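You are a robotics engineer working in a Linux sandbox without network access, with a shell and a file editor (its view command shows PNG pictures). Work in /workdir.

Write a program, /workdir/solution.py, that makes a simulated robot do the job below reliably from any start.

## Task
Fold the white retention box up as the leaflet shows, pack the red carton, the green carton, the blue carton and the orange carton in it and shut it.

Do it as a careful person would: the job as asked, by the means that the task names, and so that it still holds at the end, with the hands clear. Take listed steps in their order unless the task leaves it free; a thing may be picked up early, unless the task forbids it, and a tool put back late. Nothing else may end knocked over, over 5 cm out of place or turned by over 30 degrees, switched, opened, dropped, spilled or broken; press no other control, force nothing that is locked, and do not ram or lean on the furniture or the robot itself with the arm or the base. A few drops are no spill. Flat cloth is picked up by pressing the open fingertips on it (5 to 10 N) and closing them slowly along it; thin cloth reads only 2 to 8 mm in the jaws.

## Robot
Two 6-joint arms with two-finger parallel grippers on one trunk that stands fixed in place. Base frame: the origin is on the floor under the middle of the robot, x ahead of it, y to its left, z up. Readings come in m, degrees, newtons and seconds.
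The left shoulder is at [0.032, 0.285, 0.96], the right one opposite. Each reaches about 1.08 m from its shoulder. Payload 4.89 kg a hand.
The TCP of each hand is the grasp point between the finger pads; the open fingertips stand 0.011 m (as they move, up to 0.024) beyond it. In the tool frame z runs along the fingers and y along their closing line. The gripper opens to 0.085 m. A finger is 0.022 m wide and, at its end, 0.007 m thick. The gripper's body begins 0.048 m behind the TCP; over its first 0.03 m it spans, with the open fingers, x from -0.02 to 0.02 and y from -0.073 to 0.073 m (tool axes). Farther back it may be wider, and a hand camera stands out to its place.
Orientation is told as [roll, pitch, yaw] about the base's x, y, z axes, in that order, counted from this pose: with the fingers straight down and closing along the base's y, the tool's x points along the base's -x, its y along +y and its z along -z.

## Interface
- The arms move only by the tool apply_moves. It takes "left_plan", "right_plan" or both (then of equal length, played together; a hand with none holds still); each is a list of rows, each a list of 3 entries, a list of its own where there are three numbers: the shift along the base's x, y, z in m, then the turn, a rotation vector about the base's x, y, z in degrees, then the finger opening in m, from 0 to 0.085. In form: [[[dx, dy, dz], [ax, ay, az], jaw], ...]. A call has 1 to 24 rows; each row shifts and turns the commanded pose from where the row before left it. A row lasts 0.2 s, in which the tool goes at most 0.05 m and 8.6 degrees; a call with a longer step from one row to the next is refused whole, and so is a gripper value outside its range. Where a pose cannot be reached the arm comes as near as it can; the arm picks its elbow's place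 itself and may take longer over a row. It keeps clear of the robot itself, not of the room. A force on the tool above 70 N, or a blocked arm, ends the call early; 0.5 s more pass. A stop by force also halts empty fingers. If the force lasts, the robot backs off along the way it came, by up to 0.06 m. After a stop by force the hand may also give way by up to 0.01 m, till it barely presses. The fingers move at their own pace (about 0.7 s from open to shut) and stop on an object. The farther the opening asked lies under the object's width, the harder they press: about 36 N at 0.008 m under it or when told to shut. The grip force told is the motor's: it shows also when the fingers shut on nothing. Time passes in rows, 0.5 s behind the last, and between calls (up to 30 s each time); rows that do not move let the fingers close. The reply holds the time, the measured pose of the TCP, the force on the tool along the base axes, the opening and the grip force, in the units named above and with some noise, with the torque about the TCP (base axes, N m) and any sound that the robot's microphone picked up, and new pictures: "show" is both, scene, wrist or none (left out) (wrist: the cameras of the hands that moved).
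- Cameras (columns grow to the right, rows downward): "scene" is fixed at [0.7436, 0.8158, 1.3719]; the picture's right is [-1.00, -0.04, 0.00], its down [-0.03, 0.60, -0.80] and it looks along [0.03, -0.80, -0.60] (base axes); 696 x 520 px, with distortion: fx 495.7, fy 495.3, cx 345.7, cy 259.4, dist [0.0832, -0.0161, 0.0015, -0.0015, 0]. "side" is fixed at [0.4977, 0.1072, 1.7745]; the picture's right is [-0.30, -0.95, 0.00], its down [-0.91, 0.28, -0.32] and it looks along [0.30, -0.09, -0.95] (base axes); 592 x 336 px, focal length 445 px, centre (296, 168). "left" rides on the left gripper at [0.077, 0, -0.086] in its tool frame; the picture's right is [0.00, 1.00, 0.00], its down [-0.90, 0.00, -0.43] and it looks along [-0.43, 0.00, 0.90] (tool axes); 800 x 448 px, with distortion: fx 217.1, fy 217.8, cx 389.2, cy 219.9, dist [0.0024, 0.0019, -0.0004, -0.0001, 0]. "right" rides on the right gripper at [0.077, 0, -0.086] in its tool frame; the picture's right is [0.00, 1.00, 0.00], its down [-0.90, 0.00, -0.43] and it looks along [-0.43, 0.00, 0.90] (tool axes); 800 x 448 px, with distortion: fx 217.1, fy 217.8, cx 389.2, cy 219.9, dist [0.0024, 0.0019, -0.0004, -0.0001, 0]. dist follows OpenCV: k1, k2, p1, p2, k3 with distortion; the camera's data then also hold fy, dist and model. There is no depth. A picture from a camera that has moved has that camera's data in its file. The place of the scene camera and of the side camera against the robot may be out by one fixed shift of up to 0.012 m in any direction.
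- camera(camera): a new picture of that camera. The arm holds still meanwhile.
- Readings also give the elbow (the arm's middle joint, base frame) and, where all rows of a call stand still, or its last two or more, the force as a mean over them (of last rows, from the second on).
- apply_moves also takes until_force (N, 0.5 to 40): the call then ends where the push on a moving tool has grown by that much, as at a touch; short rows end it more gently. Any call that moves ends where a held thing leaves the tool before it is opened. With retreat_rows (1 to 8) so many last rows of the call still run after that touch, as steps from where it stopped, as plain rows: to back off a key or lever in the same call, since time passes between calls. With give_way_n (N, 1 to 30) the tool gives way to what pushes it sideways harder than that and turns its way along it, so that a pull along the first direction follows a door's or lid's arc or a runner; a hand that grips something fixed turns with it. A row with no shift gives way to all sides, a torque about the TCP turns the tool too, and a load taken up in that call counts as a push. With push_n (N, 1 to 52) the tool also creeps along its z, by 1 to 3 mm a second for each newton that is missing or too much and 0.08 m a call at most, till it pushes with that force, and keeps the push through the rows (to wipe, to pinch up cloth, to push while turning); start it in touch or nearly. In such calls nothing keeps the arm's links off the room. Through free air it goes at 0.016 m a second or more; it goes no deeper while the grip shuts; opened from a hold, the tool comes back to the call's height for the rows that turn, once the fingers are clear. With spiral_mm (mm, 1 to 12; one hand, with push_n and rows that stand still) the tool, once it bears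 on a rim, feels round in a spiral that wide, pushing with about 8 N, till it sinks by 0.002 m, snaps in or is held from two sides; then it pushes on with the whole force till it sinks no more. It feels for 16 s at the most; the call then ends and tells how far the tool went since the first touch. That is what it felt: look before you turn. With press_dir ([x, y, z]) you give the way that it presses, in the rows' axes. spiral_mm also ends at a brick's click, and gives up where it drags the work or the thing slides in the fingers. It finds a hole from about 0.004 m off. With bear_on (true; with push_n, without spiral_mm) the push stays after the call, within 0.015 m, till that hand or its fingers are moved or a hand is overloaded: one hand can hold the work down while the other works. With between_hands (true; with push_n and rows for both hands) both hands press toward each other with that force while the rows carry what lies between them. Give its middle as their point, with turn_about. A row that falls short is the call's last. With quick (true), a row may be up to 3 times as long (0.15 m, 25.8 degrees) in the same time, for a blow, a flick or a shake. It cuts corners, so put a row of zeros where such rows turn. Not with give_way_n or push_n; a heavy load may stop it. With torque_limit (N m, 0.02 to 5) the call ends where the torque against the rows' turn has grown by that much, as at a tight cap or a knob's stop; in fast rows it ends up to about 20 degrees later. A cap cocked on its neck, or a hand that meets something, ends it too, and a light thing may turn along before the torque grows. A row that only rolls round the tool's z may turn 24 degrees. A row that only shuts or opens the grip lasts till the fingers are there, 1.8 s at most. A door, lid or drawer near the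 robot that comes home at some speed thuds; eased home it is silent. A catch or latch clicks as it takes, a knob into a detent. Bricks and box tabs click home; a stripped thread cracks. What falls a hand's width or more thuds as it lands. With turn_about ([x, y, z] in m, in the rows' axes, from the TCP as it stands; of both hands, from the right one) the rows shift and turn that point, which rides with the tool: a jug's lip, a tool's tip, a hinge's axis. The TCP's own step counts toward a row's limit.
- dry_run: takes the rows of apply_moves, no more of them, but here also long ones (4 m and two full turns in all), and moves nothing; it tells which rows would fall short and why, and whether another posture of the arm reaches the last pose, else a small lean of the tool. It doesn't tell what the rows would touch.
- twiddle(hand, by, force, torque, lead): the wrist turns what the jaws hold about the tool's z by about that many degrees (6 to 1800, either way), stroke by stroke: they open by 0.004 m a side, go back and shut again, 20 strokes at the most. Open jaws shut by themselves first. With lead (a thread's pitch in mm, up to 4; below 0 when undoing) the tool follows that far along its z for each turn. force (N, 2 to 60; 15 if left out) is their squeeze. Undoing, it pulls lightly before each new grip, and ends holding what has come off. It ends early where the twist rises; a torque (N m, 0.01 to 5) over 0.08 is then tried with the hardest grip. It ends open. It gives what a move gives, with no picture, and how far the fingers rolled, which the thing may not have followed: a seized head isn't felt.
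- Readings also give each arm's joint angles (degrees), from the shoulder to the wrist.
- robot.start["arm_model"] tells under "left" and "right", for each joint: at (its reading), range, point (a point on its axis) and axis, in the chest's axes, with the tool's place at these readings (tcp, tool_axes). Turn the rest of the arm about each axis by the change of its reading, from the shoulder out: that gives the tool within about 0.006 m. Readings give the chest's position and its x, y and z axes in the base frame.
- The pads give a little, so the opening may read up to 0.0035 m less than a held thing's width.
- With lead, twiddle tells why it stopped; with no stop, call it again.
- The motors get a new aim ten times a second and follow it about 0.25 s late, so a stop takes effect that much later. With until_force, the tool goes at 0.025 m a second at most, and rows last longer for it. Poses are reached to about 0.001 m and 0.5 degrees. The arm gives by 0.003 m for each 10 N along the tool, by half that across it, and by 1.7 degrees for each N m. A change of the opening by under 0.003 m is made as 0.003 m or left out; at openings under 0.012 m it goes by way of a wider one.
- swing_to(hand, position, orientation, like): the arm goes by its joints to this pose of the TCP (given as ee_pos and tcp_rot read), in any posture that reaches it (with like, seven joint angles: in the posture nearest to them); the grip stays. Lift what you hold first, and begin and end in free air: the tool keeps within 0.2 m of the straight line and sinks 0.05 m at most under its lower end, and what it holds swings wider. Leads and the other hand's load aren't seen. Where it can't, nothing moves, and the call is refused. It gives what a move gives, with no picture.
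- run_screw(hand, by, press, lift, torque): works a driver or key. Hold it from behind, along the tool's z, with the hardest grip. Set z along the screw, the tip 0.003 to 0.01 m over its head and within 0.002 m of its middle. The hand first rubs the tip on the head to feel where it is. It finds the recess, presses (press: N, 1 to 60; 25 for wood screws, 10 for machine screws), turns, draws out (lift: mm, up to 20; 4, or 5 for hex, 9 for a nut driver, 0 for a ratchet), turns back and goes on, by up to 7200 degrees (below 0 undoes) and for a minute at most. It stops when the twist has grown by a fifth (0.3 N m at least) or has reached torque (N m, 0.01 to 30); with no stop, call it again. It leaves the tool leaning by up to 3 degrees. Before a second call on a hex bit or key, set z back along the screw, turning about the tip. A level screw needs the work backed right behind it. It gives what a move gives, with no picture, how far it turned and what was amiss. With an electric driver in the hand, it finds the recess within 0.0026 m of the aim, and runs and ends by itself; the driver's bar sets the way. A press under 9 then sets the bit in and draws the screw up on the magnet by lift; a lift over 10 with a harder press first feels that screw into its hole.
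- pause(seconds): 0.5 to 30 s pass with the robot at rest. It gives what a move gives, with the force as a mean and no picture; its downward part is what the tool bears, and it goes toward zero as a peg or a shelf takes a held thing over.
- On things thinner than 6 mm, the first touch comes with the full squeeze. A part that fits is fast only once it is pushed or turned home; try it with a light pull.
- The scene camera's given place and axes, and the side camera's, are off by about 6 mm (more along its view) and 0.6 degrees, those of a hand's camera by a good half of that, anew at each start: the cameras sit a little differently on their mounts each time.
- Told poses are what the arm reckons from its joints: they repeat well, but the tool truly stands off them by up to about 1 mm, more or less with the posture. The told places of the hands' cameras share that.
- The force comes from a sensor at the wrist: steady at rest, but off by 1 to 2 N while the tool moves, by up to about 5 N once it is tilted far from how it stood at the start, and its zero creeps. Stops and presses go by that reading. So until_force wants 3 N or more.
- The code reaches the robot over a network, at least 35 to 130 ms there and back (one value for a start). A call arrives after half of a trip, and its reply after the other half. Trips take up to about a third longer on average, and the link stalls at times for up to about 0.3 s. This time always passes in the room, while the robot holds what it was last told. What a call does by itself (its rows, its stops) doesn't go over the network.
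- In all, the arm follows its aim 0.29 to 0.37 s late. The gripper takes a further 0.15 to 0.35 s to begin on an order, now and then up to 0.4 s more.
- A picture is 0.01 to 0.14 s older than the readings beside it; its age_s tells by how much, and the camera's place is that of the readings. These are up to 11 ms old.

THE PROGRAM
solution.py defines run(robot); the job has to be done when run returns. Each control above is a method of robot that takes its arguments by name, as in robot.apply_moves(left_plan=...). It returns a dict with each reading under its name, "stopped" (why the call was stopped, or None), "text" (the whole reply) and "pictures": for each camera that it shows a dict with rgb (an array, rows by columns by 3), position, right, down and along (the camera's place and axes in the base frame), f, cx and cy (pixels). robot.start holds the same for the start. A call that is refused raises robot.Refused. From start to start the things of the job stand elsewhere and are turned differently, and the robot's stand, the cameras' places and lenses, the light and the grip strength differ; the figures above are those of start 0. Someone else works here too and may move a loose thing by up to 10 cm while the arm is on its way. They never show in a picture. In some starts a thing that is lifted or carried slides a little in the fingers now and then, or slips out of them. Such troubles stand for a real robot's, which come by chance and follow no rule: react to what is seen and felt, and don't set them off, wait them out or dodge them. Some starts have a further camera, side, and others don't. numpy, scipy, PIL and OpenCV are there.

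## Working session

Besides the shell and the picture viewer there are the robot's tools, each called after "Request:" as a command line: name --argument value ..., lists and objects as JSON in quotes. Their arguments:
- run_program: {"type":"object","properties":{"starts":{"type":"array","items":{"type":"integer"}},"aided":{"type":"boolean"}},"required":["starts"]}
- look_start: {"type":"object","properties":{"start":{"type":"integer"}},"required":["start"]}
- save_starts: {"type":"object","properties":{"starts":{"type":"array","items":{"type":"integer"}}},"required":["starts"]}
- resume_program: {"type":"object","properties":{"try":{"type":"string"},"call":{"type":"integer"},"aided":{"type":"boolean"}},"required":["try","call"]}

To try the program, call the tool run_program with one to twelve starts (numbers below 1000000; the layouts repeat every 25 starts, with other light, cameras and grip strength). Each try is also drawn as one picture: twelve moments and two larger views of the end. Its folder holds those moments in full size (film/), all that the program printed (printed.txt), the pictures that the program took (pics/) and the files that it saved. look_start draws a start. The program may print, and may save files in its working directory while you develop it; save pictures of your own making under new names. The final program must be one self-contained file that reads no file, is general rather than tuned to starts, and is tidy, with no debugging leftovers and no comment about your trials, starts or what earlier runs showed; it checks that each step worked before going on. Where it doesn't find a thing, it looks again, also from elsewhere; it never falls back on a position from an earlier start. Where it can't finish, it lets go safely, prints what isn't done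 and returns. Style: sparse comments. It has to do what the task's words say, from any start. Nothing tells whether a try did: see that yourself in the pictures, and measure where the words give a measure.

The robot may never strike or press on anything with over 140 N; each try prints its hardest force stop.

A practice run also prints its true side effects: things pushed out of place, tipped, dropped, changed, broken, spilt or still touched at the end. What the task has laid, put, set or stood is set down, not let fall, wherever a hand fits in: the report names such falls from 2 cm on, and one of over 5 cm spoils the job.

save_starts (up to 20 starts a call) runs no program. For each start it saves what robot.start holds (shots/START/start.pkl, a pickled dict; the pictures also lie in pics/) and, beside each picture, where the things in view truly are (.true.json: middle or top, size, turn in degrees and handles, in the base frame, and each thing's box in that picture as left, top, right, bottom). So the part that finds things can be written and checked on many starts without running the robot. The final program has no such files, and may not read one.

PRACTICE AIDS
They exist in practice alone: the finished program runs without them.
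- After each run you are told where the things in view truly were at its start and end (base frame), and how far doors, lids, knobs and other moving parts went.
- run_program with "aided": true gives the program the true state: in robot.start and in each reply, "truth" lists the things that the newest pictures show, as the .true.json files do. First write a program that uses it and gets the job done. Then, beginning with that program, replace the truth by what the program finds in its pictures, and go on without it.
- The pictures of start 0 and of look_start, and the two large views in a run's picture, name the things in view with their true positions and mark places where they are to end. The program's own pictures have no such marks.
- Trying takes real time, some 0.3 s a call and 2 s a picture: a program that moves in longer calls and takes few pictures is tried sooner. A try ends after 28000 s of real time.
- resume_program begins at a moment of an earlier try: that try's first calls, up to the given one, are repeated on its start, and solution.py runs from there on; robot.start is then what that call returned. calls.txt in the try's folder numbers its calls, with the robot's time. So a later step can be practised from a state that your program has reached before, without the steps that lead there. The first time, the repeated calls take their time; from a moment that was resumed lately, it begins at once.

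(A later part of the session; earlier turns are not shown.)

```bash
cd /workdir; cat src/2_see.py
```

```text
# Seeing

def rectangle(x0, x1, y0, y1):
    return [(x0, y0), (x1, y0), (x1, y1), (x0, y1)]


def symmetric(*half):
    return [*half] + [(-x, y) for x, y in half[::-1]]


Panel = namedtuple('Panel', 'parent crease outward outline')
Edges = namedtuple('Edges', 'index face points normals signed band')


def die_cut():
    inner = symmetric((88.3, -136.4), (85.5, -186.6), (67, -186.6), (65, -189.8), (36, -189.8), (34, -186.6))
    ear = np.array([(94.5, 73.2), (142.5, 73.2), (142.5, 112.5), (132.5, 132.4), (94.5, 132.4)])
    wing = np.array([(87, 136), (95.8, 138), (104.7, 143.7), (113.3, 153), (121.5, 165.3), (129.4, 181),
                     (131.7, 190), (131.7, 248.5), (87, 266)])
    panels = {
        'base': Panel(None, None, None, rectangle(-91.4, 91.4, -76.5, 76.5)),
        'front': Panel('base', (0, -76.5), (0, -1), rectangle(-92, 92, -129.6, -76.5)),
        'top': Panel('front', (0, -129.6), (0, -1), rectangle(-88.5, 88.5, -136.4, -129.6)),
        'inner': Panel('top', (0, -136.4), (0, -1), inner),
        'back': Panel('base', (0, 76.5), (0, 1), rectangle(-91.4, 91.4, 76.5, 129.7)),
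        'lid': Panel('back', (0, 129.7), (0, 1), rectangle(-87, 87, 129.7, 272.7)),
        'flap': Panel('lid', (0, 272.7), (0, 1), symmetric((82.5, 272.7), (70.7, 317.5))),
    }
    for sx, side in SIDE.items():
        panels[side] = Panel('base', (sx * 91.4, 0), (sx, 0), rectangle(sx * 91.4, sx * 144.4, -73.2, 73.2))
        panels[f'{side} wing'] = Panel('lid', (sx * 87, 0), (sx, 0), wing * [sx, 1])
        for sy, end in END.items():
            panels[f'{side} {end} ear'] = Panel(side, (0, sy * 73.2), (0, sy), ear * [sx, sy])
    return panels


class Blank:
    """The jointed card. Its state is x, y, yaw and then the angle of each crease."""

    def __init__(self):
        self.panels = die_cut()
        self.names = list(self.panels)
        self.slot = {name: 3 + i for i, name in enumerate(self.names[1:])}
        self.map = np.full((1300, 1300), 255, np.uint8)
        samples = []
        for k, panel in enumerate(self.panels.values()):
            outline = np.array(panel.outline, float)
            if cv2.contourArea(outline.astype('f4'), True) < 0:
                outline = outline[::-1]
            cv2.fillPoly(self.map, [np.round(2 * outline + 650).astype('i4')], k)
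            for a, side in zip(outline, np.roll(outline, -1, 0) - outline):
                n = int(norm(side) / 4)
                samples += [(k, *a + side * (i + 0.5) / n, 0, *side / norm(side), 0) for i in range(n)]
        samples = np.array(samples)
        self.owner, self.point, self.tangent = samples[:, 0].astype(int), samples[:, 1:4], samples[:, 4:]
        self.neighbour = self.label(self.point + 1.2 * np.cross(self.tangent, UP))

    def label(self, q):
        i = np.clip(2 * q[..., :2] + 650.5, 0, 1299).astype(int)
        return self.map[i[..., 1], i[..., 0]]

    def branch(self, names):
        """Which outline samples move with these creases."""
        names = list(names)
        for name, panel in self.panels.items():
            if panel.parent in names:
                names.append(name)
        return np.isin(self.owner, [self.names.index(name) for name in names])

    def frames(self, state):
        hinged = list(self.panels.values())[1:]
        axes = np.array([(p.outward[1], -p.outward[0], 0) for p in hinged])
        R, t = [turn(0, 0, state[2])], [vec(state[0], state[1], TABLE + 1.5)]
        for panel, bend in zip(hinged, Rotation.from_rotvec(axes * np.radians(state[3:, None])).as_matrix()):
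            k = self.names.index(panel.parent)
            R.append(R[k] @ bend)
            t.append(t[k] + (R[k] - R[-1]) @ vec(*panel.crease, 0))
        return np.array(R), np.array(t)

    def points(self, frames, index, face):
        R, t = (a[self.owner[index]] for a in frames)
        return np.einsum('nij,nj->ni', R, self.point[index] + np.outer(face, 1.5 * UP)) + t

    def raised(self, state):
        """The outline samples that stand off the table."""
        points = self.points(self.frames(state), slice(None), 0)
        return points[points[:, 2] > TABLE + 10]

    def edges(self, state, view, which=True):
        """The borders that a view shows. Where signed, the picture darkens along the normal."""
        R, t = frames = self.frames(state)
        eye = np.einsum('kij,ki->kj', R, view.position - t)
        faces, cut = np.sign(eye[:, 2]), self.neighbour == 255
        index = np.flatnonzero(which & (cut | (faces[self.owner] != faces[self.neighbour * ~cut])))
        axes, face, cut = R[self.owner[index]], faces[self.owner[index]], cut[index]
        shown, reverse = self.points(frames, index, face), self.points(frames, index, -face)
        u = view.project(shown)
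        along = view.project(shown + np.einsum('nij,nj->ni', axes, self.tangent[index])) - u
        normals = along[:, ::-1] * [-1, 1] * (view.handed * face / (norm(along) + 1e-9))[:, None]
        # A cut edge shows as a tan band with a border on either side.
        band = ((view.project(reverse) - u) * normals).sum(1) * cut
        signed = (band > 0.5) | cut & (axes[:, 2, 2] > 0.97)
        keep = norm(along) > 0.25 * view.K[0, 0] / norm(shown - view.position)
        pairs = (index, index), (face, -face), (shown, reverse), (normals, -normals), (signed, signed), (band, band)
        edges = Edges(*(np.concatenate([a[keep], b[keep & (band > 1.5)]]) for a, b in pairs))
        local = np.einsum('kij,kni->knj', R, edges.points - t[:, None])
        share = local[..., 2] / (local[..., 2] - eye[:, None, 2] + 1e-9)
        crossed = self.label(local + share[..., None] * (eye[:, None] - local)) == np.arange(len(R))[:, None]
        hidden = (crossed & (share < 1) & (share * norm(edges.points - view.position) > 2)).any(0)
        keep = ~hidden & view.sample(view.clear, view.project(edges.points))
        return Edges(*(a[keep] for a in edges))


BLANK = Blank()


def square(size):
    return np.ones((size, size), 'u1')


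class View:
    """A picture, freed of distortion, with its camera in the working frame."""

    def __init__(self, name, picture, mirror, mount):
        self.name, self.handed, self.slopes = name, np.linalg.det(mirror), {}
        self.K = np.array([[picture['f'], 0, picture['cx']], [0, picture.get('fy', picture['f']), picture['cy']], UP])
        self.rgb = cv2.undistort(np.asarray(picture['rgb'], 'f4'), self.K, vec(*picture.get('dist', np.zeros(5))))
        self.told_position = mirror @ picture['position'] * 1000
        self.told_axes = np.array([picture['right'], picture['down'], picture['along']]) @ mirror
        self.correct(mount)
        grey = self.rgb[..., :2].mean(2)
        self.white = np.percentile(grey, 90)
        self.grey = grey / self.white
        dark = (cv2.blur(self.rgb.max(2), (3, 3)) < 0.3 * self.white).astype('u1')
        robot = cv2.morphologyEx(cv2.morphologyEx(dark, cv2.MORPH_OPEN, square(9)), cv2.MORPH_CLOSE, square(25))
        self.clear = cv2.dilate(np.pad(robot[3:-3, 3:-3], 3, constant_values=1), square(11)) == 0
        self.tint = np.median((self.rgb + 1)[self.clear] / (grey + 1)[self.clear, None], axis=0)
        warmth = cv2.GaussianBlur(self.rgb / self.tint @ [1, 0, -1] / self.white, (0, 0), 1.2)
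        self.tan = cv2.morphologyEx(warmth, cv2.MORPH_TOPHAT, square(11))
        self.tan -= 2 * np.median(self.tan)

    def correct(self, mount):
        self.position = self.told_position + mount[:3] @ self.told_axes
        self.axes = turn(*mount[3:]) @ self.told_axes

    def project(self, points):
        q = (points - self.position) @ (self.K @ self.axes).T
        return q[..., :2] / np.maximum(q[..., 2:], 1e-3)

    def ground(self, u, z):
        ray = np.linalg.solve(self.K @ self.axes, [*u, 1])
        return self.position + ray * (z - self.position[2]) / min(ray[2], -1e-6)

    @staticmethod
    def sample(image, u):
        rows, columns = image.shape[:2]
        return image[np.clip(u[..., 1] + 0.5, 0, rows - 1).astype(int),
                     np.clip(u[..., 0] + 0.5, 0, columns - 1).astype(int)]

    def slope(self, blur):
        """How steeply the picture darkens, in units of the faintest edge that counts."""
        if blur not in self.slopes:
            smooth = cv2.GaussianBlur(self.grey, (0, 0), blur)
            self.slopes[blur] = np.dstack(np.gradient(smooth)[::-1]) * float(-np.hypot(blur, 1) / 0.03)
        return self.slopes[blur]

    def bands(self, edges, u):
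        """How fully each cut edge shows its colour."""
        middle = u + edges.normals * edges.band[:, None] / 2
        return np.clip(self.sample(self.tan, middle) / (0.02 * edges.band.clip(1, 5)), 0, 1)

    def agreement(self, edges, blur, shift=0):
        u = self.project(edges.points + shift)
        slope = self.sample(self.slope(blur), u)
        across = (slope * edges.normals).sum(-1)
        across = np.where(edges.signed, across, abs(across))
        score = np.clip(across / 1.5, 0, 1) * (across / (norm(slope) + 1e-6)) ** 4 - 0.3
        score = np.where(edges.band > 1.2, 1.5 * self.bands(edges, u) + score / 2 - 0.3, score)
        return (score * self.sample(self.clear, u)).sum(-1)

    def match(self, edges, reach):
        """Whether each border is found within reach along its normal, and where."""
        if not len(edges.index):
            return np.zeros(0, bool), np.zeros((0, 2))
        u, normals, offsets = self.project(edges.points), edges.normals, np.arange(-reach - 0.5, reach + 0.6, 0.5)
        line = (u[:, None] + offsets[:, None] * normals[:, None]).astype('f4')
        slope = cv2.remap(self.slope(0.8), line[..., 0], line[..., 1], cv2.INTER_CUBIC)
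        across = (slope * normals[:, None]).sum(2)
        across = np.where(edges.signed[:, None], across, abs(across))
        inner = across[:, 1:-1]
        peak = (inner > 1) & (inner >= across[:, 2:]) & (inner > across[:, :-2])
        peak &= ((across > 0.8 * norm(slope)) & self.sample(self.clear, line))[:, 1:-1]
        rows, best = np.arange(len(u)), np.where(peak, inner.clip(0, 3) - 2 * abs(offsets[1:-1]) / reach, -9).argmax(1)
        a, b, c = (across[rows, best + k] for k in range(3))
        offset = offsets[best + 1] + 0.25 * (a - c) / np.minimum(a - 2 * b + c, -1e-6)
        return peak[rows, best], u + normals * offset[:, None]


def support(state, views, which=True):
    """The share of the expected borders that the pictures bear out."""
    found = []
    for view in views:
        edges = BLANK.edges(state, view, which)
        found += [*view.match(edges, 1.5)[0] | (edges.band > 1.2) & (view.bands(edges, view.project(edges.points)) > 0.7)]
    return sum(found) / (len(found) + 20)


def refine(state, views, creases=0.0, which=True, reaches=(8, 6, 4, 3, 2), mounts=None):
    """Fits the state, and the mounts if given, to the pictures; creases is how far each angle may be off."""
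    n, mounts = len(state), mounts or {}

    def misses(z, matches):
        for view in views:
            if view.name in mounts:
                view.correct(z[n:].reshape(-1, 6)[list(mounts).index(view.name)])
        frames = BLANK.frames(z[:n])
        return np.concatenate([((view.project(BLANK.points(frames, e.index, e.face)) - u) * e.normals).sum(1)[found]
                               for view, e, found, u in matches])

    z = prior = np.concatenate([state, *mounts.values()])
    spread = np.r_[10, 10, 3, np.zeros(n - 3) + creases, np.tile([3, 3, 3, 0.4, 0.4, 0.4], len(mounts))]
    free, belief = np.eye(len(z))[spread > 0], np.diag(spread[spread > 0] ** -2.0)
    for reach in reaches:
        expected = [BLANK.edges(z[:n], view, which) for view in views]
        matches = [(view, e, *view.match(e, reach)) for view, e in zip(views, expected)]
        miss = misses(z, matches)
        J = np.transpose([misses(z + 0.01 * step, matches) - miss for step in free]) / 0.01
        change = np.zeros(len(free))
        for _ in range(6):
            weighted = J.T * 0.5 / (1 + ((miss + J @ change) / (0.25 * reach)) ** 2)
            change = -np.linalg.solve(weighted @ J + belief, weighted @ miss + belief @ free @ (z - prior))
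        z = z + change @ free
        misses(z, matches)
    mounts.update(zip(list(mounts), z[n:].reshape(-1, 6)))
    return z[:n]


def locate(state, views, span, yaws, step, which=True):
    """Searches a grid of places around the state for the card as it is folded."""
    grid = np.array(list(product(*[np.arange(-r, r + 1, step) for r in span], [0.0])))
    places = []
    for yaw in yaws:
        trial, score = state.copy(), 0
        trial[2] += yaw
        for view in views:
            edges = BLANK.edges(trial, view, which)
            k = max(1, len(edges.index) // 90)
            score += k * view.agreement(Edges(*(a[::k] for a in edges)), 0.35 * step, grid[:, None])
        trial[:2] += grid[score.argmax(), :2]
        places.append((score.max(), trial))
    places.sort(key=lambda place: -place[0])
    return max((refine(trial, views, which=which) for _, trial in places[:5]), key=lambda s: support(s, views, which))


def evidence(state, views, names):
    return sum(view.agreement(BLANK.edges(state, view, BLANK.branch(names)), 1.2) for view in views)


def scan(state, views, names, expected, cost=0):
    """Tries the angles of one crease, or of two at once; they change only on good evidence."""
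    slots = [BLANK.slot[name] for name in names]
    span, step = (180, 1.5) if len(names) == 1 else (24, 2)
    least = -50 if names[0].endswith(('ear', 'wing')) else -4
    ranges = [np.arange(max(a - span, least), min(a + span, 92 if name in END.values() else 115), step)
              for name, a in zip(names, state[slots])]
    trials = []
    for angles in product(*ranges):
        trials.append(state.copy())
        trials[-1][slots] = angles

    def merit(trial):
        return evidence(trial, views, names) - np.sqrt(abs(trial - expected)[slots]).sum()

    best = max(trials, key=merit)
    return best if merit(best) > max(merit(state), 0) + cost else state


def fit_creases(state, views, bent):
    fit, singles = state, [[name] for name in BLANK.slot if name in bent]
    pairs = [pair for pair in (['front', 'top'], ['back', 'lid']) if bent >= set(pair)]
    for names in singles + pairs + singles:
        fit = scan(fit, views, names, state)
    for name in BLANK.slot:
        if name not in {*bent, 'top', 'inner'} and support(fit, views, BLANK.owner == BLANK.names.index(name)) < 0.4:
            fit = scan(fit, views, [name], state, cost=15)
    return refine(fit, views, [4 if name in bent else 0.5 for name in BLANK.slot], reaches=(4, 3, 2))


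def track(state, views, bent):
    """The card's new state, or None; bent names the creases whose angles are in doubt."""
    def guesses(steady):
        yield refine(state, views, which=steady)
        yield state
        yield locate(state, views, (16, 16), range(-6, 7, 2), 4, steady)
        yield locate(state, views, (120, 120), range(-32, 33, 4), 8, steady)

    best, most = None, 0.45
    for guess in guesses(~BLANK.branch(bent)):
        fit = fit_creases(guess, views, bent)
        if support(fit, views) > most:
            best, most = fit, support(fit, views)
        if most > 0.72:
            break
    return best


def table_edge(view):
    """Where the table's front edge lies in x, or None."""
    x, y = np.meshgrid(np.arange(480, 720.0), view.position[1] + np.arange(-300, 301, 6), indexing='ij')
    u = view.project(np.dstack([x, y, np.full_like(x, TABLE)]))
    strip = np.where(view.sample(view.clear, u)[..., None], view.sample(view.rgb, u), np.nan)
    steps = norm(np.ma.median(np.ma.masked_invalid(strip[6:] - strip[:-6]), axis=1).filled(0))
    steps *= np.isfinite(strip[6:] + strip[:-6])[..., 0].mean(1) > 0.5
    weights = np.maximum(steps - steps.max() / 2, 0) * (abs(np.arange(len(steps)) - steps.argmax()) < 8)
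    return np.average(x[3:-3, 0], weights=weights) if steps.max() > 8 else None


HUES = {'red': (358, 11), 'green': (143, 30), 'blue': (230, 18), 'orange': (20.5, 6)}
STANCES = [(vec(66, 36, 21), 0), (vec(66, 21, 36), 0.7), (vec(36, 21, 66), 0.7)]
CORNERS = np.array(list(product((-0.5, 0.5), repeat=3)))
FAN = np.array([cos(np.arange(0, 360, 15)), sin(np.arange(0, 360, 15))])


class Carton(namedtuple('Carton', 'p yaw size misfit')):
    def corners(self):
        return self.p + CORNERS * self.size @ turn(0, 0, -self.yaw)

    def distance(self, points):
        outside = abs((points - self.p) @ turn(0, 0, self.yaw)) - self.size / 2
        return norm(np.maximum(outside[:, :2], 0)).min()


def patches(view, colour):
    """The pixels of each patch of a carton's colour."""
    hue, saturation, value = cv2.split(cv2.cvtColor(view.rgb / view.tint, cv2.COLOR_RGB2HSV))
    middle, width = HUES[colour]
    off = abs((hue - middle + 180) % 360 - 180)
    strong = cv2.medianBlur(((off < width) & (saturation > 0.5) & (value > 0.2 * view.white)).astype('u1'), 3)
    faint = cv2.medianBlur(((off < 1.45 * width) & (saturation > 0.25) & (value > 0.15 * view.white)).astype('u1'), 3)
    across_label = cv2.morphologyEx(strong, cv2.MORPH_CLOSE, square(27))
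    _, labels = cv2.connectedComponents(cv2.dilate(faint, square(5)) | across_label)
    return [np.argwhere(faint & (labels == k))[:, ::-1] for k in np.flatnonzero(np.bincount(labels[strong > 0]) > 25)]


def fit_carton(view, pixels, size, doubt):
    """The block on the table whose outline best wraps the pixels."""
    reach = (pixels @ FAN).max(0)
    x, y, z = middle = view.ground(pixels.mean(0), TABLE + size[2] / 2)
    scale = abs((middle - view.position) @ view.axes[2]) / view.K[0, 0]

    def gaps(q):
        return (view.project(Carton(vec(q[0], q[1], z), q[2], size, 0).corners()) @ FAN).max(0) - reach

    fit = least_squares(gaps, min(([x, y, a] for a in range(0, 180, 12)), key=lambda q: np.var(gaps(q))), max_nfev=12)
    return Carton(vec(*fit.x[:2], z), fit.x[2], size, scale * (np.sqrt(np.mean(fit.fun ** 2)) + doubt))


def find_carton(views, colour, edge):
    fits = []
    for view in views:
        for pixels in patches(view, colour):
            x, y, _ = view.ground(pixels.mean(0), TABLE + 10)
            if edge - 20 < x < edge + 650 and abs(y) < 640:
                fits += [fit_carton(view, pixels, *stance) for stance in STANCES]
    return min((fit for fit in fits if fit.misfit < 8), key=lambda fit: fit.misfit, default=None)
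```

```bash
cd /workdir; cat src/3_bot.py; cat src/dev.py
```

```text
# The robot

class Bot:
    """Both arms and what is known of the scene, in the working frame."""

    def __init__(self, robot):
        self.robot, self.reading, self.heard = robot, robot.start, ''
        self.mounts = {name: np.zeros(6) for name in (L, F)}
        self.state, self.bent, self.cartons, self.edge = np.zeros(3 + len(BLANK.slot)), set(), {}, None
        self.face(1)

    def face(self, side):
        self.side, self.mirror = side, np.diag([1.0, side, 1.0])
        self.real = {L: L, F: F} if side > 0 else {L: F, F: L}
        self.jaw = {h: min(85, self.width(h)) for h in (L, F)}

    def note(self, reply):
        self.reading = {**self.reading, **reply}
        self.heard += str(reply.get('heard', ''))
        return reply

    def width(self, hand):
        return self.reading[self.real[hand] + '_width'] * 1000

    def pose(self, hand):
        name = self.real[hand]
        R = Rotation.from_euler('xyz', self.reading[name + '_tcp_rot'], degrees=True).as_matrix() @ FINGERS_DOWN
        return Pose(self.mirror @ self.reading[name + '_ee_pos'] * 1000, self.mirror @ R @ self.mirror, self.jaw[hand])

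    @property
    def origin(self):
        return vec(*self.state[:2], TABLE)

    @property
    def axes(self):
        return turn(0, 0, self.state[2])

    def angle(self, name):
        return self.state[BLANK.slot[name]]

    def local(self, p):
        return (p - self.origin) @ self.axes

    def tip(self, hand):
        p, R, _ = self.pose(hand)
        return self.local(p + R[:, 2] * finger_length(self.width(hand)))

    def at(self, p, R, jaw=0, corner=(0, 0)):
        """The pose that puts the fingertips, or a corner of them, at a point of the box's frame."""
        return tip_at(self.origin + self.axes @ p, self.axes @ R, jaw, corner)

    def touching(self, p, normal, R):
        return self.at(p + normal * (abs(normal @ R[:, :2]) @ [11, 7]), R)

    def shifted(self, pose, shift):
        return pose._replace(p=pose.p + self.axes @ shift)

    def by(self, hand, shift=(0, 0, 0), jaw=None):
        pose = self.shifted(self.pose(hand), shift)
        return pose if jaw is None else pose._replace(jaw=jaw)

    def risen(self, hand, height):
        return self.by(hand, UP * max(0, height - self.tip(hand)[2]))

    def via(self, hand, goal):
        """The way to a pose, with a pose between where the last joint has to go the long way round."""
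        here = self.pose(hand)
        roll = posture(hand, goal)[1] - posture(hand, here)[1]
        halfway = Pose((here.p + goal.p) / 2, here.R @ turn(0, 0, -OUT[hand] * roll / 2), goal.jaw)
        return [halfway, goal] if abs(roll) > 130 else [goal]

    def stages(self, paths, step, twist):
        """The paths in short, simultaneous stages."""
        here, stages = {h: self.pose(h) for h in paths}, []
        for i in range(max(map(len, paths.values()))):
            goal = {h: path[min(i, len(path) - 1)] for h, path in paths.items()}
            moves = {h: between(here[h], goal[h]) for h in paths}
            n = max(1, *(np.ceil(max(norm(d) / step, norm(w) / twist) - 1e-6) for d, w in moves.values()))
            stages += [{h: Pose(here[h].p + d * t, turn(*w * t) @ here[h].R, goal[h].jaw) for h, (d, w) in moves.items()}
                       for t in np.arange(1, n + 1) / n]
            here = goal
        return stages

    def plans(self, stages):
        """The rows of one call, and how many of the stages they cover."""
        here, rows, done = {h: self.pose(h) for h in stages[0]}, [], 0
        while done < len(stages) and len(rows) < 24:
            moves = {h: between(here[h], goal) for h, goal in stages[done].items()}
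            n = max(1, *(max(norm(d) / 49, norm(w) / 8.55) for d, w in moves.values()))
            rows.append({})
            for h, (d, w) in moves.items():
                self.jaw[h] = stages[done][h].jaw
                here[h] = Pose(here[h].p + d / n, turn(*w / n) @ here[h].R, self.jaw[h])
                rows[-1][h] = [(self.mirror @ d / n / 1000).round(7).tolist(),
                               (self.side * self.mirror @ w / n).round(4).tolist(), float(self.jaw[h]) / 1000]
            done += n == 1
        return {self.real[h] + '_plan': [row[h] for row in rows] for h in here}, done

    def go(self, paths, step=45, twist=8.4, still=0, holding=False, **options):
        """Moves each hand through its poses; False if a touch that was asked for ends the move."""
        stages = self.stages(paths, step, twist)
        stages += stages[-1:] * still
        while stages:
            plans, done = self.plans(stages)
            reply = self.note(self.robot.apply_moves(**plans, **options))
            stopped = reply['stopped'] or ''
            if holding and any(self.width(h) < self.jaw[h] + 4 for h in paths):
                raise Blocked('a carton slipped out of the fingers')
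            if 'left the tool' in stopped:
                done = int(stopped.split('row')[1].split()[0]) - 1
            elif 'as much' in stopped:
                return False
            elif stopped or any('reach' in key for key in reply):
                raise Blocked(stopped or 'a pose is out of reach')
            stages = stages[done:]
        return True

    def move(self, hand, *poses, **options):
        return self.go({hand: poses}, **options)

    def feel(self, hand, *poses, force=10, step=5):
        """Goes slowly where nothing should be in the way."""
        if not self.move(hand, *poses, step=step, until_force=force):
            raise Blocked('something is in the way of the fingers')

    def press(self, hand, force, still=3, **options):
        self.move(hand, self.by(hand), still=still, push_n=force, press_dir=[0, 0, -1], **options)

    def dwell(self, seconds):
        self.note(self.robot.pause(seconds=seconds))

    def rest(self, *hands, lean=0, y=330):
        self.go({h: [self.risen(h, 130)] for h in hands})
        self.go({h: self.via(h, Pose(vec(720, OUT[h] * y, TABLE + 270), tool(180, -lean), 0)) for h in hands}, still=2)

    def shoot(self, *cameras):
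        names = [self.real.get(camera, camera) for camera in cameras]
        return {name: self.note(self.robot.camera(camera=name))['pictures'][name] for name in names}

    def views(self, pictures):
        return [View(name, picture, self.mirror, self.mounts.get(name, np.zeros(6))) for name, picture in pictures.items()]

    def assume(self, angles):
        for name, angle in angles.items():
            self.state[BLANK.slot[name]] = angle
        self.bent -= set(angles)

    def expect(self, angles):
        """Notes where creases should now rest; the next look measures them."""
        self.assume(angles)
        self.bent |= set(angles)

    def look(self, *hands):
        """Finds the box again in the pictures of these hands."""
        views = self.views(self.shoot(*hands))
        state = track(self.state, views, self.bent)
        if state is None:
            raise Blocked('the box is not in sight')
        self.state, self.bent = state, set()
        return views


# ---- development only
import pickle, hashlib, sys, time, traceback
np.set_printoptions(precision=1, suppress=True, linewidth=200)
_log = []; TRUTH = {}; FRESH = set(); LOOKS = []; SNAPS = []; CALLS = [0]; RESUME = None; STOP = None; FULL = True
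def print(*a):
    _log.append(' '.join(str(x) for x in a)); open('log.txt', 'w').write('\n'.join(_log) + '\n')
NAMES = {'near': 'left side', 'far': 'right side', 'near front ear': 'left front ear', 'far front ear': 'right front ear', 'near back ear': 'left back ear', 'far back ear': 'right back ear',
         'front': 'front wall', 'top': 'wall top', 'inner': 'inner wall', 'back': 'back wall', 'lid': 'lid', 'near wing': 'left lid wing', 'far wing': 'right lid wing', 'flap': 'lid flap'}
def abbr(n): return ''.join(w[0] for w in n.split()).upper() if ' ' in n else n
def true_name(n, side): n = NAMES[n]; return 'white retention box ' + (n if side > 0 else n.replace('left', 'X').replace('right', 'left').replace('X', 'right'))
def true_state(truth, side):
    t = truth['white retention box']; x = np.zeros(17); x[:3] = t['centre'][0] * 1000, side * t['centre'][1] * 1000, t['yaw'] if side > 0 else (360 - t['yaw']) % 360 - 180
    for n, k in BLANK.slot.items(): x[k] = truth.get(true_name(n, side), {'now': 0})['now']
    return x
def caller():
    f = sys._getframe(2)
    while f.f_code.co_name in ('move', 'feel', 'press', 'go', '_go', 'look', '_look', 'inspect', 'shoot', 'overview', 'fork') and f.f_back: f = f.f_back
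    return f.f_code.co_name
def sim(b): return type(b.robot).__name__ == 'Sim'
O = {n: getattr(Bot, n) for n in ('note', 'go', 'look', 'shoot', 'views')}
def _note(b, o):
    CALLS[0] += 1; t = o.get('truth')
    if t:
        for x in (t.get('things', t) if isinstance(t, dict) else t): TRUTH[x['name']] = x; FRESH.add(x['name'])
    if o.get('heard'): print('   heard', o['heard'])
    if o.get('stopped') and 'as much' not in o['stopped']: print('   stop:', o['stopped'][:90])
    return O['note'](b, o)
def _go(b, paths, **kw):
    try: return O['go'](b, paths, **kw)
    except Halt as e: print('  !!', type(e).__name__, str(e)[:80], 'in', caller()); raise
    finally:
        if len(paths) == 1 and (kw.get('still') or kw.get('until_force')):
            h = list(paths)[0]; print('  .', caller(), CALLS[0], h[0], 'tip', b.tip(h), 'F', b.axes.T @ b.mirror @ b.reading[b.real[h] + '_contact_force'], 'w %.1f' % b.width(h))
def _shoot(b, *cams):
    FRESH.clear(); pics = O['shoot'](b, *cams)
    if TRUTH and not sim(b) and FULL and b.mounts[L].any(): O['shoot'](b, 'scene')
    if not sim(b):
        LOOKS.append(dict(tag=caller(), call=CALLS[0], side=b.side, truth=dict(TRUTH), fresh=set(FRESH), state=b.state.copy(), bent=set(b.bent), mounts=dict(b.mounts), edge=b.edge,
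                          pics={n: {**{k: v for k, v in p.items() if k != 'rgb'}, 'md5': hashlib.md5(np.ascontiguousarray(p['rgb'])).hexdigest()} for n, p in pics.items()}))
        pickle.dump(LOOKS, open('looks.pkl', 'wb'))
    return pics
def _look(b, *hands):
    bent = set(b.bent); t = time.process_time(); views = []
    if sim(b): b.shoot(*hands); b.state = true_state(TRUTH, b.side); b.bent = set()
    else:
        try: views = O['look'](b, *hands)
        except Halt: print('  !! look failed', len(LOOKS) - 1); raise
    s = 'L%d %s t=%.0f %s' % (len(LOOKS) - 1, caller(), b.reading['time_s'], b.state[:3])
    if views: s += ' sup %.2f cpu %.0f' % (support(b.state, views), time.process_time() - t)
    tr = true_state(TRUTH, b.side) if TRUTH else None
    if TRUTH: s += ' err %s' % (b.state - tr)[:3]
    for n, k in BLANK.slot.items():
        known = TRUTH and true_name(n, b.side) in FRESH
        if n in bent or known and abs(tr[k] - b.state[k]) > 3: s += ' %s=%.0f' % (abbr(n), b.state[k]) + ('(%.0f)' % tr[k] if known else '')
    print(s); return views
def spy(b, tag, names, hand=None, cams=('scene', L, F)):
    FRESH.clear(); O['shoot'](b, *cams); tr = true_state(TRUTH, b.side)
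    print('  spy', tag, CALLS[0], tr[:3], *['%s=%.0f' % (abbr(n), tr[BLANK.slot[n]]) for n in names if true_name(n, b.side) in FRESH], *(('tip', b.tip(hand), 'F', b.axes.T @ b.mirror @ b.reading[b.real[hand] + '_contact_force']) if hand else ()))
Bot.note, Bot.go, Bot.look, Bot.shoot = _note, _go, _look, _shoot
_cal = calibrate
def calibrate(b, v):
    t = time.process_time(); ok = _cal(b, v); print('  calibrated', ok, 'cpu %.0f' % (time.process_time() - t), 'edge %.1f' % b.edge, 'far sup %.2f' % support(b.state, v), 'error', TRUTH and (b.state - true_state(TRUTH, b.side))[:3], b.mounts); return ok
_find, _job, _run, _choose = find_carton, job, run, choose_grasp
def find_carton(views, colour, edge):
    c = _find(views, colour, edge); t = TRUTH.get(colour + ' carton')
    print('  carton', colour, c and (c.p[:2], round(c.yaw), int(c.size[2]), round(c.misfit, 1)), c and t and c.p[:2] - np.array(t['centre'][:2]) * [1000, 1000 * views[0].handed])
    return c
def choose_grasp(b, colour, *a):
    g = _choose(b, colour, *a); print('  grasp', colour, g.hand, g.awkward, g.opening, '%.1f' % g.room(BLANK.raised(b.state), others(b, colour))); return g
def job(b):
    steps = _job(b)
    def wrap(i, f):
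        def g(b):
            SNAPS.append(dict(step=i, call=CALLS[0] + (RESUME or {}).get('call', 0), side=b.side, state=b.state.tolist(), edge=b.edge and float(b.edge), mounts={k: v.tolist() for k, v in b.mounts.items()}, heard=b.heard,
                              cartons={k: (c.p.tolist(), float(c.yaw), c.size.tolist()) for k, c in b.cartons.items()}, jaw={k: float(v) for k, v in b.jaw.items()}))
            pickle.dump(SNAPS, open('snaps.pkl', 'wb')); print('== step', i, steps[i][0], 'call', CALLS[0], *(('edge %.1f' % b.edge, b.mounts) if i == 1 else ()))
            try: f(b)
            except Halt: raise
            except Exception: print(traceback.format_exc()); raise
        return g
    if sim(b): use_truth(b)
    if RESUME:
        b.face(RESUME['side']); b.state = np.array(RESUME['state']); b.edge = RESUME['edge']; b.mounts = {k: np.array(v) for k, v in RESUME['mounts'].items()}; b.heard = RESUME['heard']; b.jaw = RESUME['jaw']
        b.cartons = {k: Carton(np.array(p), y, np.array(s), 0) for k, (p, y, s) in RESUME['cartons'].items()}
    steps = steps[:STOP] + [('end', lambda b: None)]
    return [(n, wrap(i, f)) for i, (n, f) in enumerate(steps)][(RESUME or {}).get('step', 0):]
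def use_truth(b):
    g = globals(); b.note(b.robot.start); b.face(1 if cos(TRUTH['white retention box']['yaw']) > 0 else -1); b.edge = b.robot.edge; b.state = true_state(TRUTH, b.side)
    carton = lambda views, n, edge: Carton(b.mirror @ TRUTH[n + ' carton']['centre'] * 1000, b.side * TRUTH[n + ' carton']['yaw'], vec(66, 36, 21), 0)
    b.cartons = {n: carton(0, n, 0) for n in HUES}; Bot.views = lambda b, p: []
    g.update(survey=lambda b: b.rest(L, F), calibrate=lambda b, v: None, find_carton=carton, in_box=lambda b, v, n: (abs(b.local(carton(0, n, 0).p)[:2]) < [88, 70]).all())
```

```bash
cd /workdir; cat src/4_fold.py
```

```text
# Looking round

def calibrate(b, far_views):
    """Fits the hand cameras' mounts to several views of the flat blank; whether they then all agree."""
    views, mounts = [], dict(b.mounts)
    for camera, lean, x, y, z in ((180, 8, 40, 135, 150), (90, 25, 0, 130, 110), (130, 0, 40, 140, 150)):
        b.go({h: [tip_at(vec(660 + x, out * y, TABLE + z), tool(out * camera, 0, out * lean))] for h, out in OUT.items()},
             still=2)
        views += b.views(b.shoot(L, F))
    state = locate(b.state, views, (16, 16), range(-4, 5, 2), 4)
    state = refine(state, views + far_views, 0.5, reaches=(8, 6, 4, 3, 2, 2, 1.5), mounts=mounts)
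    if support(state, views) < 0.65:
        return False
    b.state, b.mounts = state, mounts
    b.edge = np.mean([table_edge(view) or b.edge for view in far_views])
    return True


def survey(b):
    """Finds the table's edge and the flat blank, and mirrors the scene if the lid lies to the right."""
    for y in (330, 220, 440, 330):
        b.rest(L, F, y=y)
        pictures = b.shoot(L, F)
        views = b.views(pictures)
        edges = [table_edge(view) for view in views]
        if None in edges or np.ptp(edges) > 20:
            continue
        b.edge = np.mean(edges)
        b.state[:3] = b.edge + 200, 0, 0
        b.state = locate(b.state, views, (150, 300), range(0, 360, 4), 10)
        if cos(b.state[2]) < 0:
            b.face(-b.side)
            b.state[1:3] = -b.state[1], 180 - b.state[2]
        b.state[2] = (b.state[2] + 180) % 360 - 180
        if calibrate(b, b.views(pictures)):
            return
    raise Halt('the blank was not found')


def viewpoint(b, hand):
    spot = vec(25, -110, 135) if hand == F else vec(55, 160, 235) if b.angle('back') > 8 else vec(25, 160, 135)
    poses = [b.at(spot, tool(180, -lean, 8 * OUT[hand])) for lean in range(0, 41, 8)]
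    return next((pose for pose in poses if reachable(hand, pose)), poses[-1])


def inspect(b, *hands):
    """Looks at the box from above."""
    goals = {h: viewpoint(b, h) for h in hands}
    b.go({h: [b.risen(h, b.local(goal.p)[2] - 30)] for h, goal in goals.items()})
    b.go({h: b.via(h, goal) for h, goal in goals.items()}, still=2)
    return b.look(*hands)


def overview(b):
    try:
        return inspect(b, L, F)
    except Blocked:
        b.rest(L, F, y=250)
        b.look(L, F)
        return inspect(b, L, F)


# Placing the box with its near side over the table's edge, where a finger gets under it

def work_place(b):
    return vec(max(b.edge + 53, 618), -20, 0)


def slide(b, hands, slack=0):
    """Takes the hands along as if they were fixed to the box on its way to the work place."""
    grips = {h: (b.local(b.pose(h).p), b.axes.T @ b.pose(h).R) for h in hands}
    paths = {h: [] for h in hands}
    for place in np.linspace(b.state[:3], work_place(b) - [slack, 0, 0], 7)[1:]:
        b.state[:3] = place
        for h, (p, R) in grips.items():
            paths[h].append(Pose(b.origin + b.axes @ p, b.axes @ R, b.jaw[h]))
    b.go(paths, step=14, twist=3, still=1)


def notches(b):
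    """For each hand, the fingertips' pose in one of two opposite notches of the flat blank."""
    def notch(hand, sx, lean, out, z):
        p, way = ((100.3, -140.7), (11, -11)) if hand == F else ((120.5, 140.7), (19, 8))
        x, y = p + out * vec(*way)
        return b.at(vec(sx * x - 11, y, z), tool(180, -lean * (sx > 0)), corner=(11, 0))

    for lean in range(0, 37, 6):
        pairs = [{h: partial(notch, h, sx * OUT[h], lean) for h in (F, L)} for sx in SIDE]
        pairs = [pair for pair in pairs if all(reachable(h, pose(1, 0), pose(1, 130)) for h, pose in pair.items())]
        if pairs:
            return min(pairs, key=lambda pair: max(pose(1, 0).p[0] for pose in pair.values()))
    raise Halt('the blank is out of reach')


def slide_flat(b):
    b.go({h: b.via(h, pose(1, 130)) for h, pose in notches(b).items()}, still=2)
    b.look(L, F)
    pair = notches(b)
    b.go({h: [pose(1, 60), pose(1, 6)] for h, pose in pair.items()})
    depth = {}
    for h, pose in pair.items():
        b.move(h, pose(1, -3.5), step=1.2, until_force=4)
        depth[h] = b.pose(h).p[2] - pose(1, 0).p[2]
        if depth[h] > 0.7:
            raise Blocked('a finger came down on the blank')
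    b.go({h: [pose(0, depth[h])] for h, pose in pair.items()}, step=8)
    slide(b, pair, slack=4)
    b.go({h: [pose(0.4, 0), pose(0.6, 60)] for h, pose in pair.items()})


def slide_by_wall(b, sx):
    def pose(z, jaw):
        return b.at(vec(sx * 91.4, -15, z), tool(-90), jaw)

    opening = 30 + 106 * abs(cos(b.angle(SIDE[sx])))
    b.expect({SIDE[sx]: b.angle(SIDE[sx])})
    b.move(F, *b.via(F, pose(110, opening)), pose(62, opening), still=2)
    b.feel(F, pose(30, opening))
    b.move(F, pose(30, 2), still=2)
    slide(b, [F])
    b.move(F, b.by(F, jaw=30), still=2)
    b.move(F, pose(100, 30))


def withdraw(b):
    """Frees both hands after a move that went wrong."""
    b.go({h: [b.by(h, jaw=b.width(h) + 18 if 2 < b.width(h) < 60 else None)] for h in (L, F)}, still=2)
    for hand in (L, F):
        with suppress(Blocked):
            b.move(hand, b.by(hand, -60 * b.axes.T @ b.pose(hand).R[:, 2]), step=15)


def attempt(b, act, *arguments):
    """Does one step, frees the hands if it goes wrong, and looks at the outcome."""
    try:
        act(b, *arguments)
    except Blocked:
        withdraw(b)
    return overview(b)


def place(b, margin):
    for _ in range(6):
        if (abs(b.state[:3] - work_place(b)) < [margin, 2.5 * margin, margin / 2]).all():
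            return
        upright = [sx for sx, side in SIDE.items() if b.angle(side) > 62]
        attempt(b, partial(slide_by_wall, sx=upright[-1]) if upright else slide_flat)
    raise Halt("the box did not come to the table's edge")


# Folding

def fold(b, act, least, margin=15):
    """Repeats a step on the creases that rest under their least angle."""
    for tries in range(3):
        short = [name for name in least if b.angle(name) < least[name]]
        if not short:
            return
        place(b, margin)
        attempt(b, act, short, tries)
    for name in least:
        if b.angle(name) < least[name] - 5:
            raise Halt(f'the {name} panel does not stay folded')


def hold(b, hand, x, y, R, force=35, jaw=0):
    """Pins the card to the table; the other hand then looks where it has settled."""
    b.move(hand, *b.via(hand, b.at(vec(x, y, 100), R, jaw)), b.at(vec(x, y, 68), R, jaw))
    b.feel(hand, b.at(vec(x, y, 14), R, jaw))
    b.press(hand, force, bear_on=True)
    b.look(F if hand == L else L)


def unhold(b, hand):
    b.move(hand, b.by(hand, 20 * UP), b.by(hand, vec(0, 30 * OUT[hand], 90)))


def crack_far_side(b, _, tries):
    """Pins the far side and tilts the rest of the blank, so that this side stands off the table afterwards."""
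    R, top = tool(180, -40, -8), 42 + 4 * tries

    def pose(a, out=0):
        return b.at(vec(91.4 - 235.8 * cos(a) - out, -25, 235.8 * sin(a)) + 20 * R[:, 2], R, corner=(-11, 0))

    hold(b, L, 112, 10, tool(90, 0, 10), force=25)
    b.expect({'far': 15})
    b.move(F, b.at(vec(-120, -130, 110), tool(180, 0, -10)), b.shifted(pose(0, 27), 70 * UP), pose(-1, 27), pose(-1))
    b.move(F, *map(pose, np.linspace(0, top, 8)), still=2)
    b.dwell(1.5)
    b.move(F, *map(pose, np.linspace(top, 16, 4)[1:]))
    b.move(L, b.by(L, 40 * UP))
    b.move(F, pose(8), pose(-1), pose(-1, 35), b.shifted(pose(0, 35), 80 * UP))


def beside(b, sx, r, z, lean, y=-25):
    """The fingertips r outside a side's crease."""
    return b.at(vec(sx * (91.4 + r), y, z), tool(180, sx * lean, -8), corner=(sx * 11, 0))


def raise_side(b, sx, top):
    def against(a, lean, depth):
        slope = max(a, 90 - lean)
        return beside(b, sx, 53 * cos(a) + 1.5 * sin(a) - depth * cos(slope),
                      1.5 + 53 * sin(a) - 1.5 * cos(a) - depth * sin(slope), lean)

    side = SIDE[sx]
    if b.angle(side) > 60:
        first = [(b.angle(side) - 12, 12, 12)]
    else:
        first = [(-8, 40, 14), (60, 25, 12)] if sx < 0 else [(20, 8, 15), (55, 8, 12)]
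    path = [against(*k) for k in graded(22, *first, (110, 12, 12), (140, 5, 12), (top, 5, 12))]
    passing = b.at(vec(sx * 120, -130, 110), tool(180, 0, -10))
    b.expect({side: 90, f'{side} front ear': -35, f'{side} back ear': -35})
    b.move(F, passing, b.shifted(path[0], vec(sx * 25, 0, 85)), b.shifted(path[0], vec(sx * 20, 0, 0)))
    b.move(F, *path, still=2)
    b.dwell(3)
    b.move(F, against(130, 8, 12), against(110, 10, 12), against(80, 10, 12), beside(b, sx, 40, 90, 5), passing)


def raise_sides(b, short, tries):
    hold(b, L, 0, 30, tool(90, 0, 30))
    for sx, side in SIDE.items():
        if side in short:
            raise_side(b, sx, 163 + 2 * tries)
    unhold(b, L)


def fork(b, hand, pose, start, top, rest, seconds, lead=6):
    """Turns a panel that lies between the almost shut fingers past its angle, and brings it back."""
    b.move(hand, pose(start, 6), still=2)
    b.move(hand, *[pose(a, 6, lead=lead) for a in np.linspace(start, top, 2 + int(top - start) // 8)[1:]], still=2)
    b.dwell(seconds)
    b.move(hand, *[pose(a, 6, lead=ahead) for a, ahead in graded(9, (top, lead), (rest, 0))[1:]])
    b.move(hand, pose(rest, 25), still=2)


def fold_ear(b, hand, sx, top, rest):
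    sy = OUT[hand]
    name = f'{SIDE[sx]} {END[sy]} ear'
    start = b.angle(name)

    def pose(a, jaw, z=33, lead=0):
        return b.at(vec(sx * (91.4 - 47 * sin(a)), sy * (73.2 + 47 * cos(a)), z),
                    tool(90 * sy + sx * sy * (a + lead) + 180 * (sx < 0)), jaw)

    b.expect({name: rest, SIDE[sx]: 88})
    b.move(hand, *b.via(hand, pose(start, 50, 90)), pose(start, 50, 66), still=2)
    b.feel(hand, pose(start, 50))
    fork(b, hand, pose, start, top, rest + 2, 3, lead=9.5)
    b.move(hand, pose(rest + 2, 25, 90))


def fold_ears(b, short, tries):
    hand, helper = (F, L) if 'front' in short[0] else (L, F)
    if helper == L:
        hold(b, L, 0, 30, tool(90, 0, 30))
    else:
        hold(b, F, -20, -15, tool(-90, -8, -27))
    top, rest = (144, 83) if hand == F else (151, 89)
    for name in short:
        fold_ear(b, hand, -1 if 'near' in name else 1, top + 3 * tries, rest)
    unhold(b, helper)


def lift(b, hand, r, x, top):
    """Raises the front or the back wall with a finger that reaches under it from beyond the table's edge."""
    sy, R = OUT[hand], tool(180, -55)
    x = min(x, b.local(vec(b.edge, b.origin[1] + sy * (76.5 + r), 0))[0] - 19)

    def pose(a, out=0):
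        p = vec(x - out, sy * (76.5 + r * cos(a) + 1.5 * sin(a)), 1.5 + r * sin(a) - 1.5 * cos(a))
        return b.at(p + 18 * R[:, 2], R, corner=(-11, -7 * sy))

    b.move(hand, b.at(vec(-150, sy * (50 + r), b.tip(hand)[2]), tool(180, -30, 10 * sy)),
           b.shifted(pose(0, 32), 60 * UP), pose(-2, 32), pose(-2))
    b.move(hand, *map(pose, np.linspace(0, top, 14)), still=2)
    b.dwell(2)
    b.move(hand, *map(pose, np.linspace(top, 0.4 * top, 5)[1:]), pose(0.4 * top, 36))


def square_side(b, sx):
    """Pushes a side upright, so that its ear fits under the wall top."""
    b.move(F, beside(b, sx, 22, 115, 6, -45), beside(b, sx, 22, 44, 6, -45), still=1)
    b.move(F, beside(b, sx, -0.5, 44, 6, -45), step=5, still=8)
    b.move(F, beside(b, sx, 15, 44, 6, -45), beside(b, sx, 15, 115, 6, -45))


def on_inner_wall(x, wall, top, inner, r, off=0):
    """A point off the inner wall's outer face, r from its crease, and that face's normal."""
    angles = np.cumsum([wall, top, inner])
    normal = vec(0, -sin(angles[2]), -cos(angles[2]))
    p = vec(x, -76.5 - cos(angles) @ [53.1, 6.8, r], 1.5 + sin(angles) @ [53.1, 6.8, r])
    return p + normal * (1.5 + off), normal


def roll_over(b):
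    """Rolls the wall top and the inner wall over the upright front wall, and lets them spring back."""
    def pose(wall, top, inner, r, lean, off=0):
        return b.touching(*on_inner_wall(-30, wall, top, inner, r, off), tool(180, 0, -lean))

    b.expect({'front': 52, 'top': 55, 'inner': 18})
    b.move(F, b.at(vec(-60, -215, 130), tool(180, -10, -25)), b.at(vec(-70, -215, 70), tool(180, -20, -35)),
           pose(40, 0, 0, 39, 56, 12), pose(44, 0, 0, 39, 56))
    b.move(F, *chain(pose, 6, (44, 0, 0, 39, 56), (90, 0, 0, 32, 42)), still=1)
    b.move(F, *chain(pose, 8, (90, 0, 0, 32, 42), (90, 50, 8, 11, 26)), still=1)
    b.move(F, *chain(pose, 6, (90, 50, 8, 11, 26), (90, 97, 12, 13, 5)), still=1)
    b.dwell(1.5)
    b.move(F, *chain(pose, 4, (90, 97, 12, 13, 5), (90, 97, 14, 26, 5), (90, 97, 42, 38, 5)), still=1)
    b.dwell(1.5)
    b.move(F, *chain(pose, 7, (90, 97, 42, 38, 5), (53, 56, 20, 34, 30)), pose(53, 56, 20, 34, 30, 25))


def tuck(b):
    """One finger closes the inner wall down while the other keeps the front wall upright; they end pinching both."""
    def pose(wall, top, inner, lean, gap, off=0):
        return b.at(on_inner_wall(-50, wall, top, inner, 39, off)[0], tool(180, 0, -lean), gap, (0, gap / 2))

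    def astride(slope, r, lean):
        tip = on_inner_wall(-50, 90, 85, 5 + slope, r)[0]
        gap = (tip[1] + 78) / cos(lean)
        return b.at(tip, tool(180, 0, -lean), gap, (0, gap / 2))

    def pinch(z, gap, jaw):
        return b.at(vec(-50, -78, z), tool(), gap, (0, -gap / 2))._replace(jaw=jaw)

    start = 52, 55, 18, 48, 58
    b.expect({'front': 50, 'top': 50, 'inner': 50})
    b.move(F, pose(*start, off=25), still=3)
    b.move(F, pose(*start), *chain(pose, 12, start, (88, 68, 26, 20, 51)), still=1)
    b.move(F, *chain(astride, 6, (0, 39, 20), (20, 39, 16), (45, 39, 10)), still=1)
    # The tabs scrape over the floor: they jam unless the finger pushes low down and drags upward.
    b.move(F, *chain(astride, 5, (45, 39, 10), (60, 47, 0), (69, 45, 0)), still=1)
    b.move(F, *[pinch(*k) for k in graded(10, (12, 24, 18), (14, 20, 12), (17, 14, 4), (19, 10, 0))], still=3)
    for rise in (0, 2, 2, 2, 0):
        b.move(F, b.by(F, rise * UP), still=4)
        if 6 < b.width(F) < 11:
            return
    raise Blocked('the inner wall did not go down')


def seat(b):
    """L presses on the wall top while F works the tabs into their slots."""
    R = tool(90, 9, 14)
    b.move(L, b.by(L, 20 * UP), b.at(vec(45, 10, 90), R), b.at(vec(50, -72, 90), R), still=1)
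    b.move(L, b.at(vec(50, -72, 66), R))
    for _ in range(4):
        b.press(L, 22, bear_on=True)
        for jaw in (4, 13):
            b.move(F, b.by(F, jaw=jaw), still=4)
        b.press(L, 45)
        if b.heard.count('click') >= 2 or b.tip(L)[2] < 56:
            b.assume({'top': 94, 'inner': 86, 'near': 90, 'far': 90, 'near front ear': 90, 'far front ear': 90})
            b.expect({'front': 90})
            break
    b.move(L, b.by(L, 35 * UP), b.by(L, vec(0, 110, 60)))
    b.move(F, b.by(F, jaw=32), still=2)
    b.move(F, b.by(F, 75 * UP))


def fold_front(b, *_):
    hold(b, L, 28, 18, tool(90, 5, 25))
    if b.angle('front') < 38:
        b.expect({'front': 48})
        lift(b, F, 88, -86, 88)
        inspect(b, F)
        if b.angle('front') < 38:
            raise Blocked('the front wall did not rise')
    for sx in SIDE:
        square_side(b, sx)
    if b.angle('top') + b.angle('inner') < 55:
        roll_over(b)
    tuck(b)
    seat(b)


def hold_for_lid(b):
    hold(b, F, 12, -10, tool(-90, 12, -18))


def raise_back(b, *_):
    """Swings the back wall upright; it springs back to about a third of that."""
    hold_for_lid(b)
    b.expect({'back': 37, 'lid': 8})
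    if b.angle('flap') < 20:
        lift(b, L, 215, -78, 92)
    else:
        lift(b, L, 170, -88.5, 92)
    b.move(L, b.by(L, vec(-30, 15, 70)))
    unhold(b, F)


class Lid:
    """The lid's frame: x as in the box, u along it from its hinge, n out of its inner face."""

    def __init__(self, b, back, lid):
        self.b, self.axes = b, turn(back + lid - 90, 0, 0)
        self.hinge = vec(0, 76.5 + 53.2 * cos(back), 1.5 + 53.2 * sin(back))

    def point(self, x, u, n):
        return self.hinge + self.axes @ vec(x, -n, u)

    def at(self, x, u, n, R, jaw=0):
        return self.b.at(self.point(x, u, n), self.axes @ R, jaw)


def fork_wing(b, lid, sx):
    def pose(a, jaw, u=106, lead=0):
        return lid.at(sx * (87 + 33 * cos(a)), u, 33 * sin(a), tool(180 - sx * (a + lead), 0, -12 * sin(a)), jaw)

    start = b.angle(f'{SIDE[sx]} wing')
    b.expect({f'{SIDE[sx]} wing': 59})
    b.move(L, lid.at(0, 240, 20, tool()), pose(start, 70, 215), still=2)
    b.move(L, pose(start, 70))
    fork(b, L, pose, start, 105, 60, 1.5)
    b.move(L, pose(60, 25, 215))


def fork_flap(b, lid, top):
    def pose(a, jaw, out=0, lead=0):
        r = 24 + out * cos(30)
        return lid.at(-25 - out * sin(30), 143 + r * cos(a), r * sin(a), turn(a + lead, 0, 0) @ tool(180, -30), jaw)

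    start = b.angle('flap')
    b.expect({'flap': 58})
    b.move(L, lid.at(0, 240, 20, tool()), pose(start, 60, 45), still=2)
    b.move(L, pose(start, 60))
    fork(b, L, pose, start, top, 60, 1.5)
    b.move(L, pose(60, 25, 45))


def fork_lid_parts(b, short, tries):
    hold_for_lid(b)
    lid = Lid(b, b.angle('back'), b.angle('lid'))
    b.expect({name: b.angle(name) for name in ('back', 'lid')})
    for sx, side in SIDE.items():
        if f'{side} wing' in short:
            fork_wing(b, lid, sx)
    if 'flap' in short:
        fork_flap(b, lid, 105 + 4 * tries)
    unhold(b, F)


def press_wing(b, sx, top):
    """Leans a wing inward, lays the lid on the table by it and presses it almost flat."""
    back, lid = b.angle('back'), b.angle('lid')

    def pose(raised, x, n, lean):
        return b.at(Lid(b, raised * back, raised * lid).point(sx * x, 85, n), tool(180, sx * lean), corner=(sx * 11, 0))

    def on_wing(a):
        return pose(0, 87 + 33.7 * cos(a) + 1.5 * sin(a), 33.7 * sin(a) - 1.5 * cos(a), 5)

    b.expect({f'{SIDE[sx]} wing': 94, 'back': 25, 'lid': 5})
    b.move(L, pose(1, 130, 100, 8), pose(1, 130, 20, 8))
    b.move(L, pose(1, 108, 20, 8), pose(1, 80, 30, 8), step=8, still=1)
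    b.move(L, *[pose(raised, 80, 30, 8) for raised in np.linspace(1, 0, 7)[1:]], still=1)
    b.move(L, *map(on_wing, np.linspace(112, top, 7)), still=2)
    b.dwell(3)
    b.move(L, *map(on_wing, np.linspace(top, 110, 5)[1:]),
           pose(0.4, 82, 30, 8), pose(0.4, 115, 30, 8), pose(0.4, 115, 110, 8))


def press_wings(b, short, tries):
    hold(b, F, 0, -5, tool(-90, 0, -18), force=42, jaw=84)
    for name in short:
        if b.bent:
            inspect(b, L)
        press_wing(b, -1 if 'near' in name else 1, 167 + 2 * tries)
    unhold(b, F)
```

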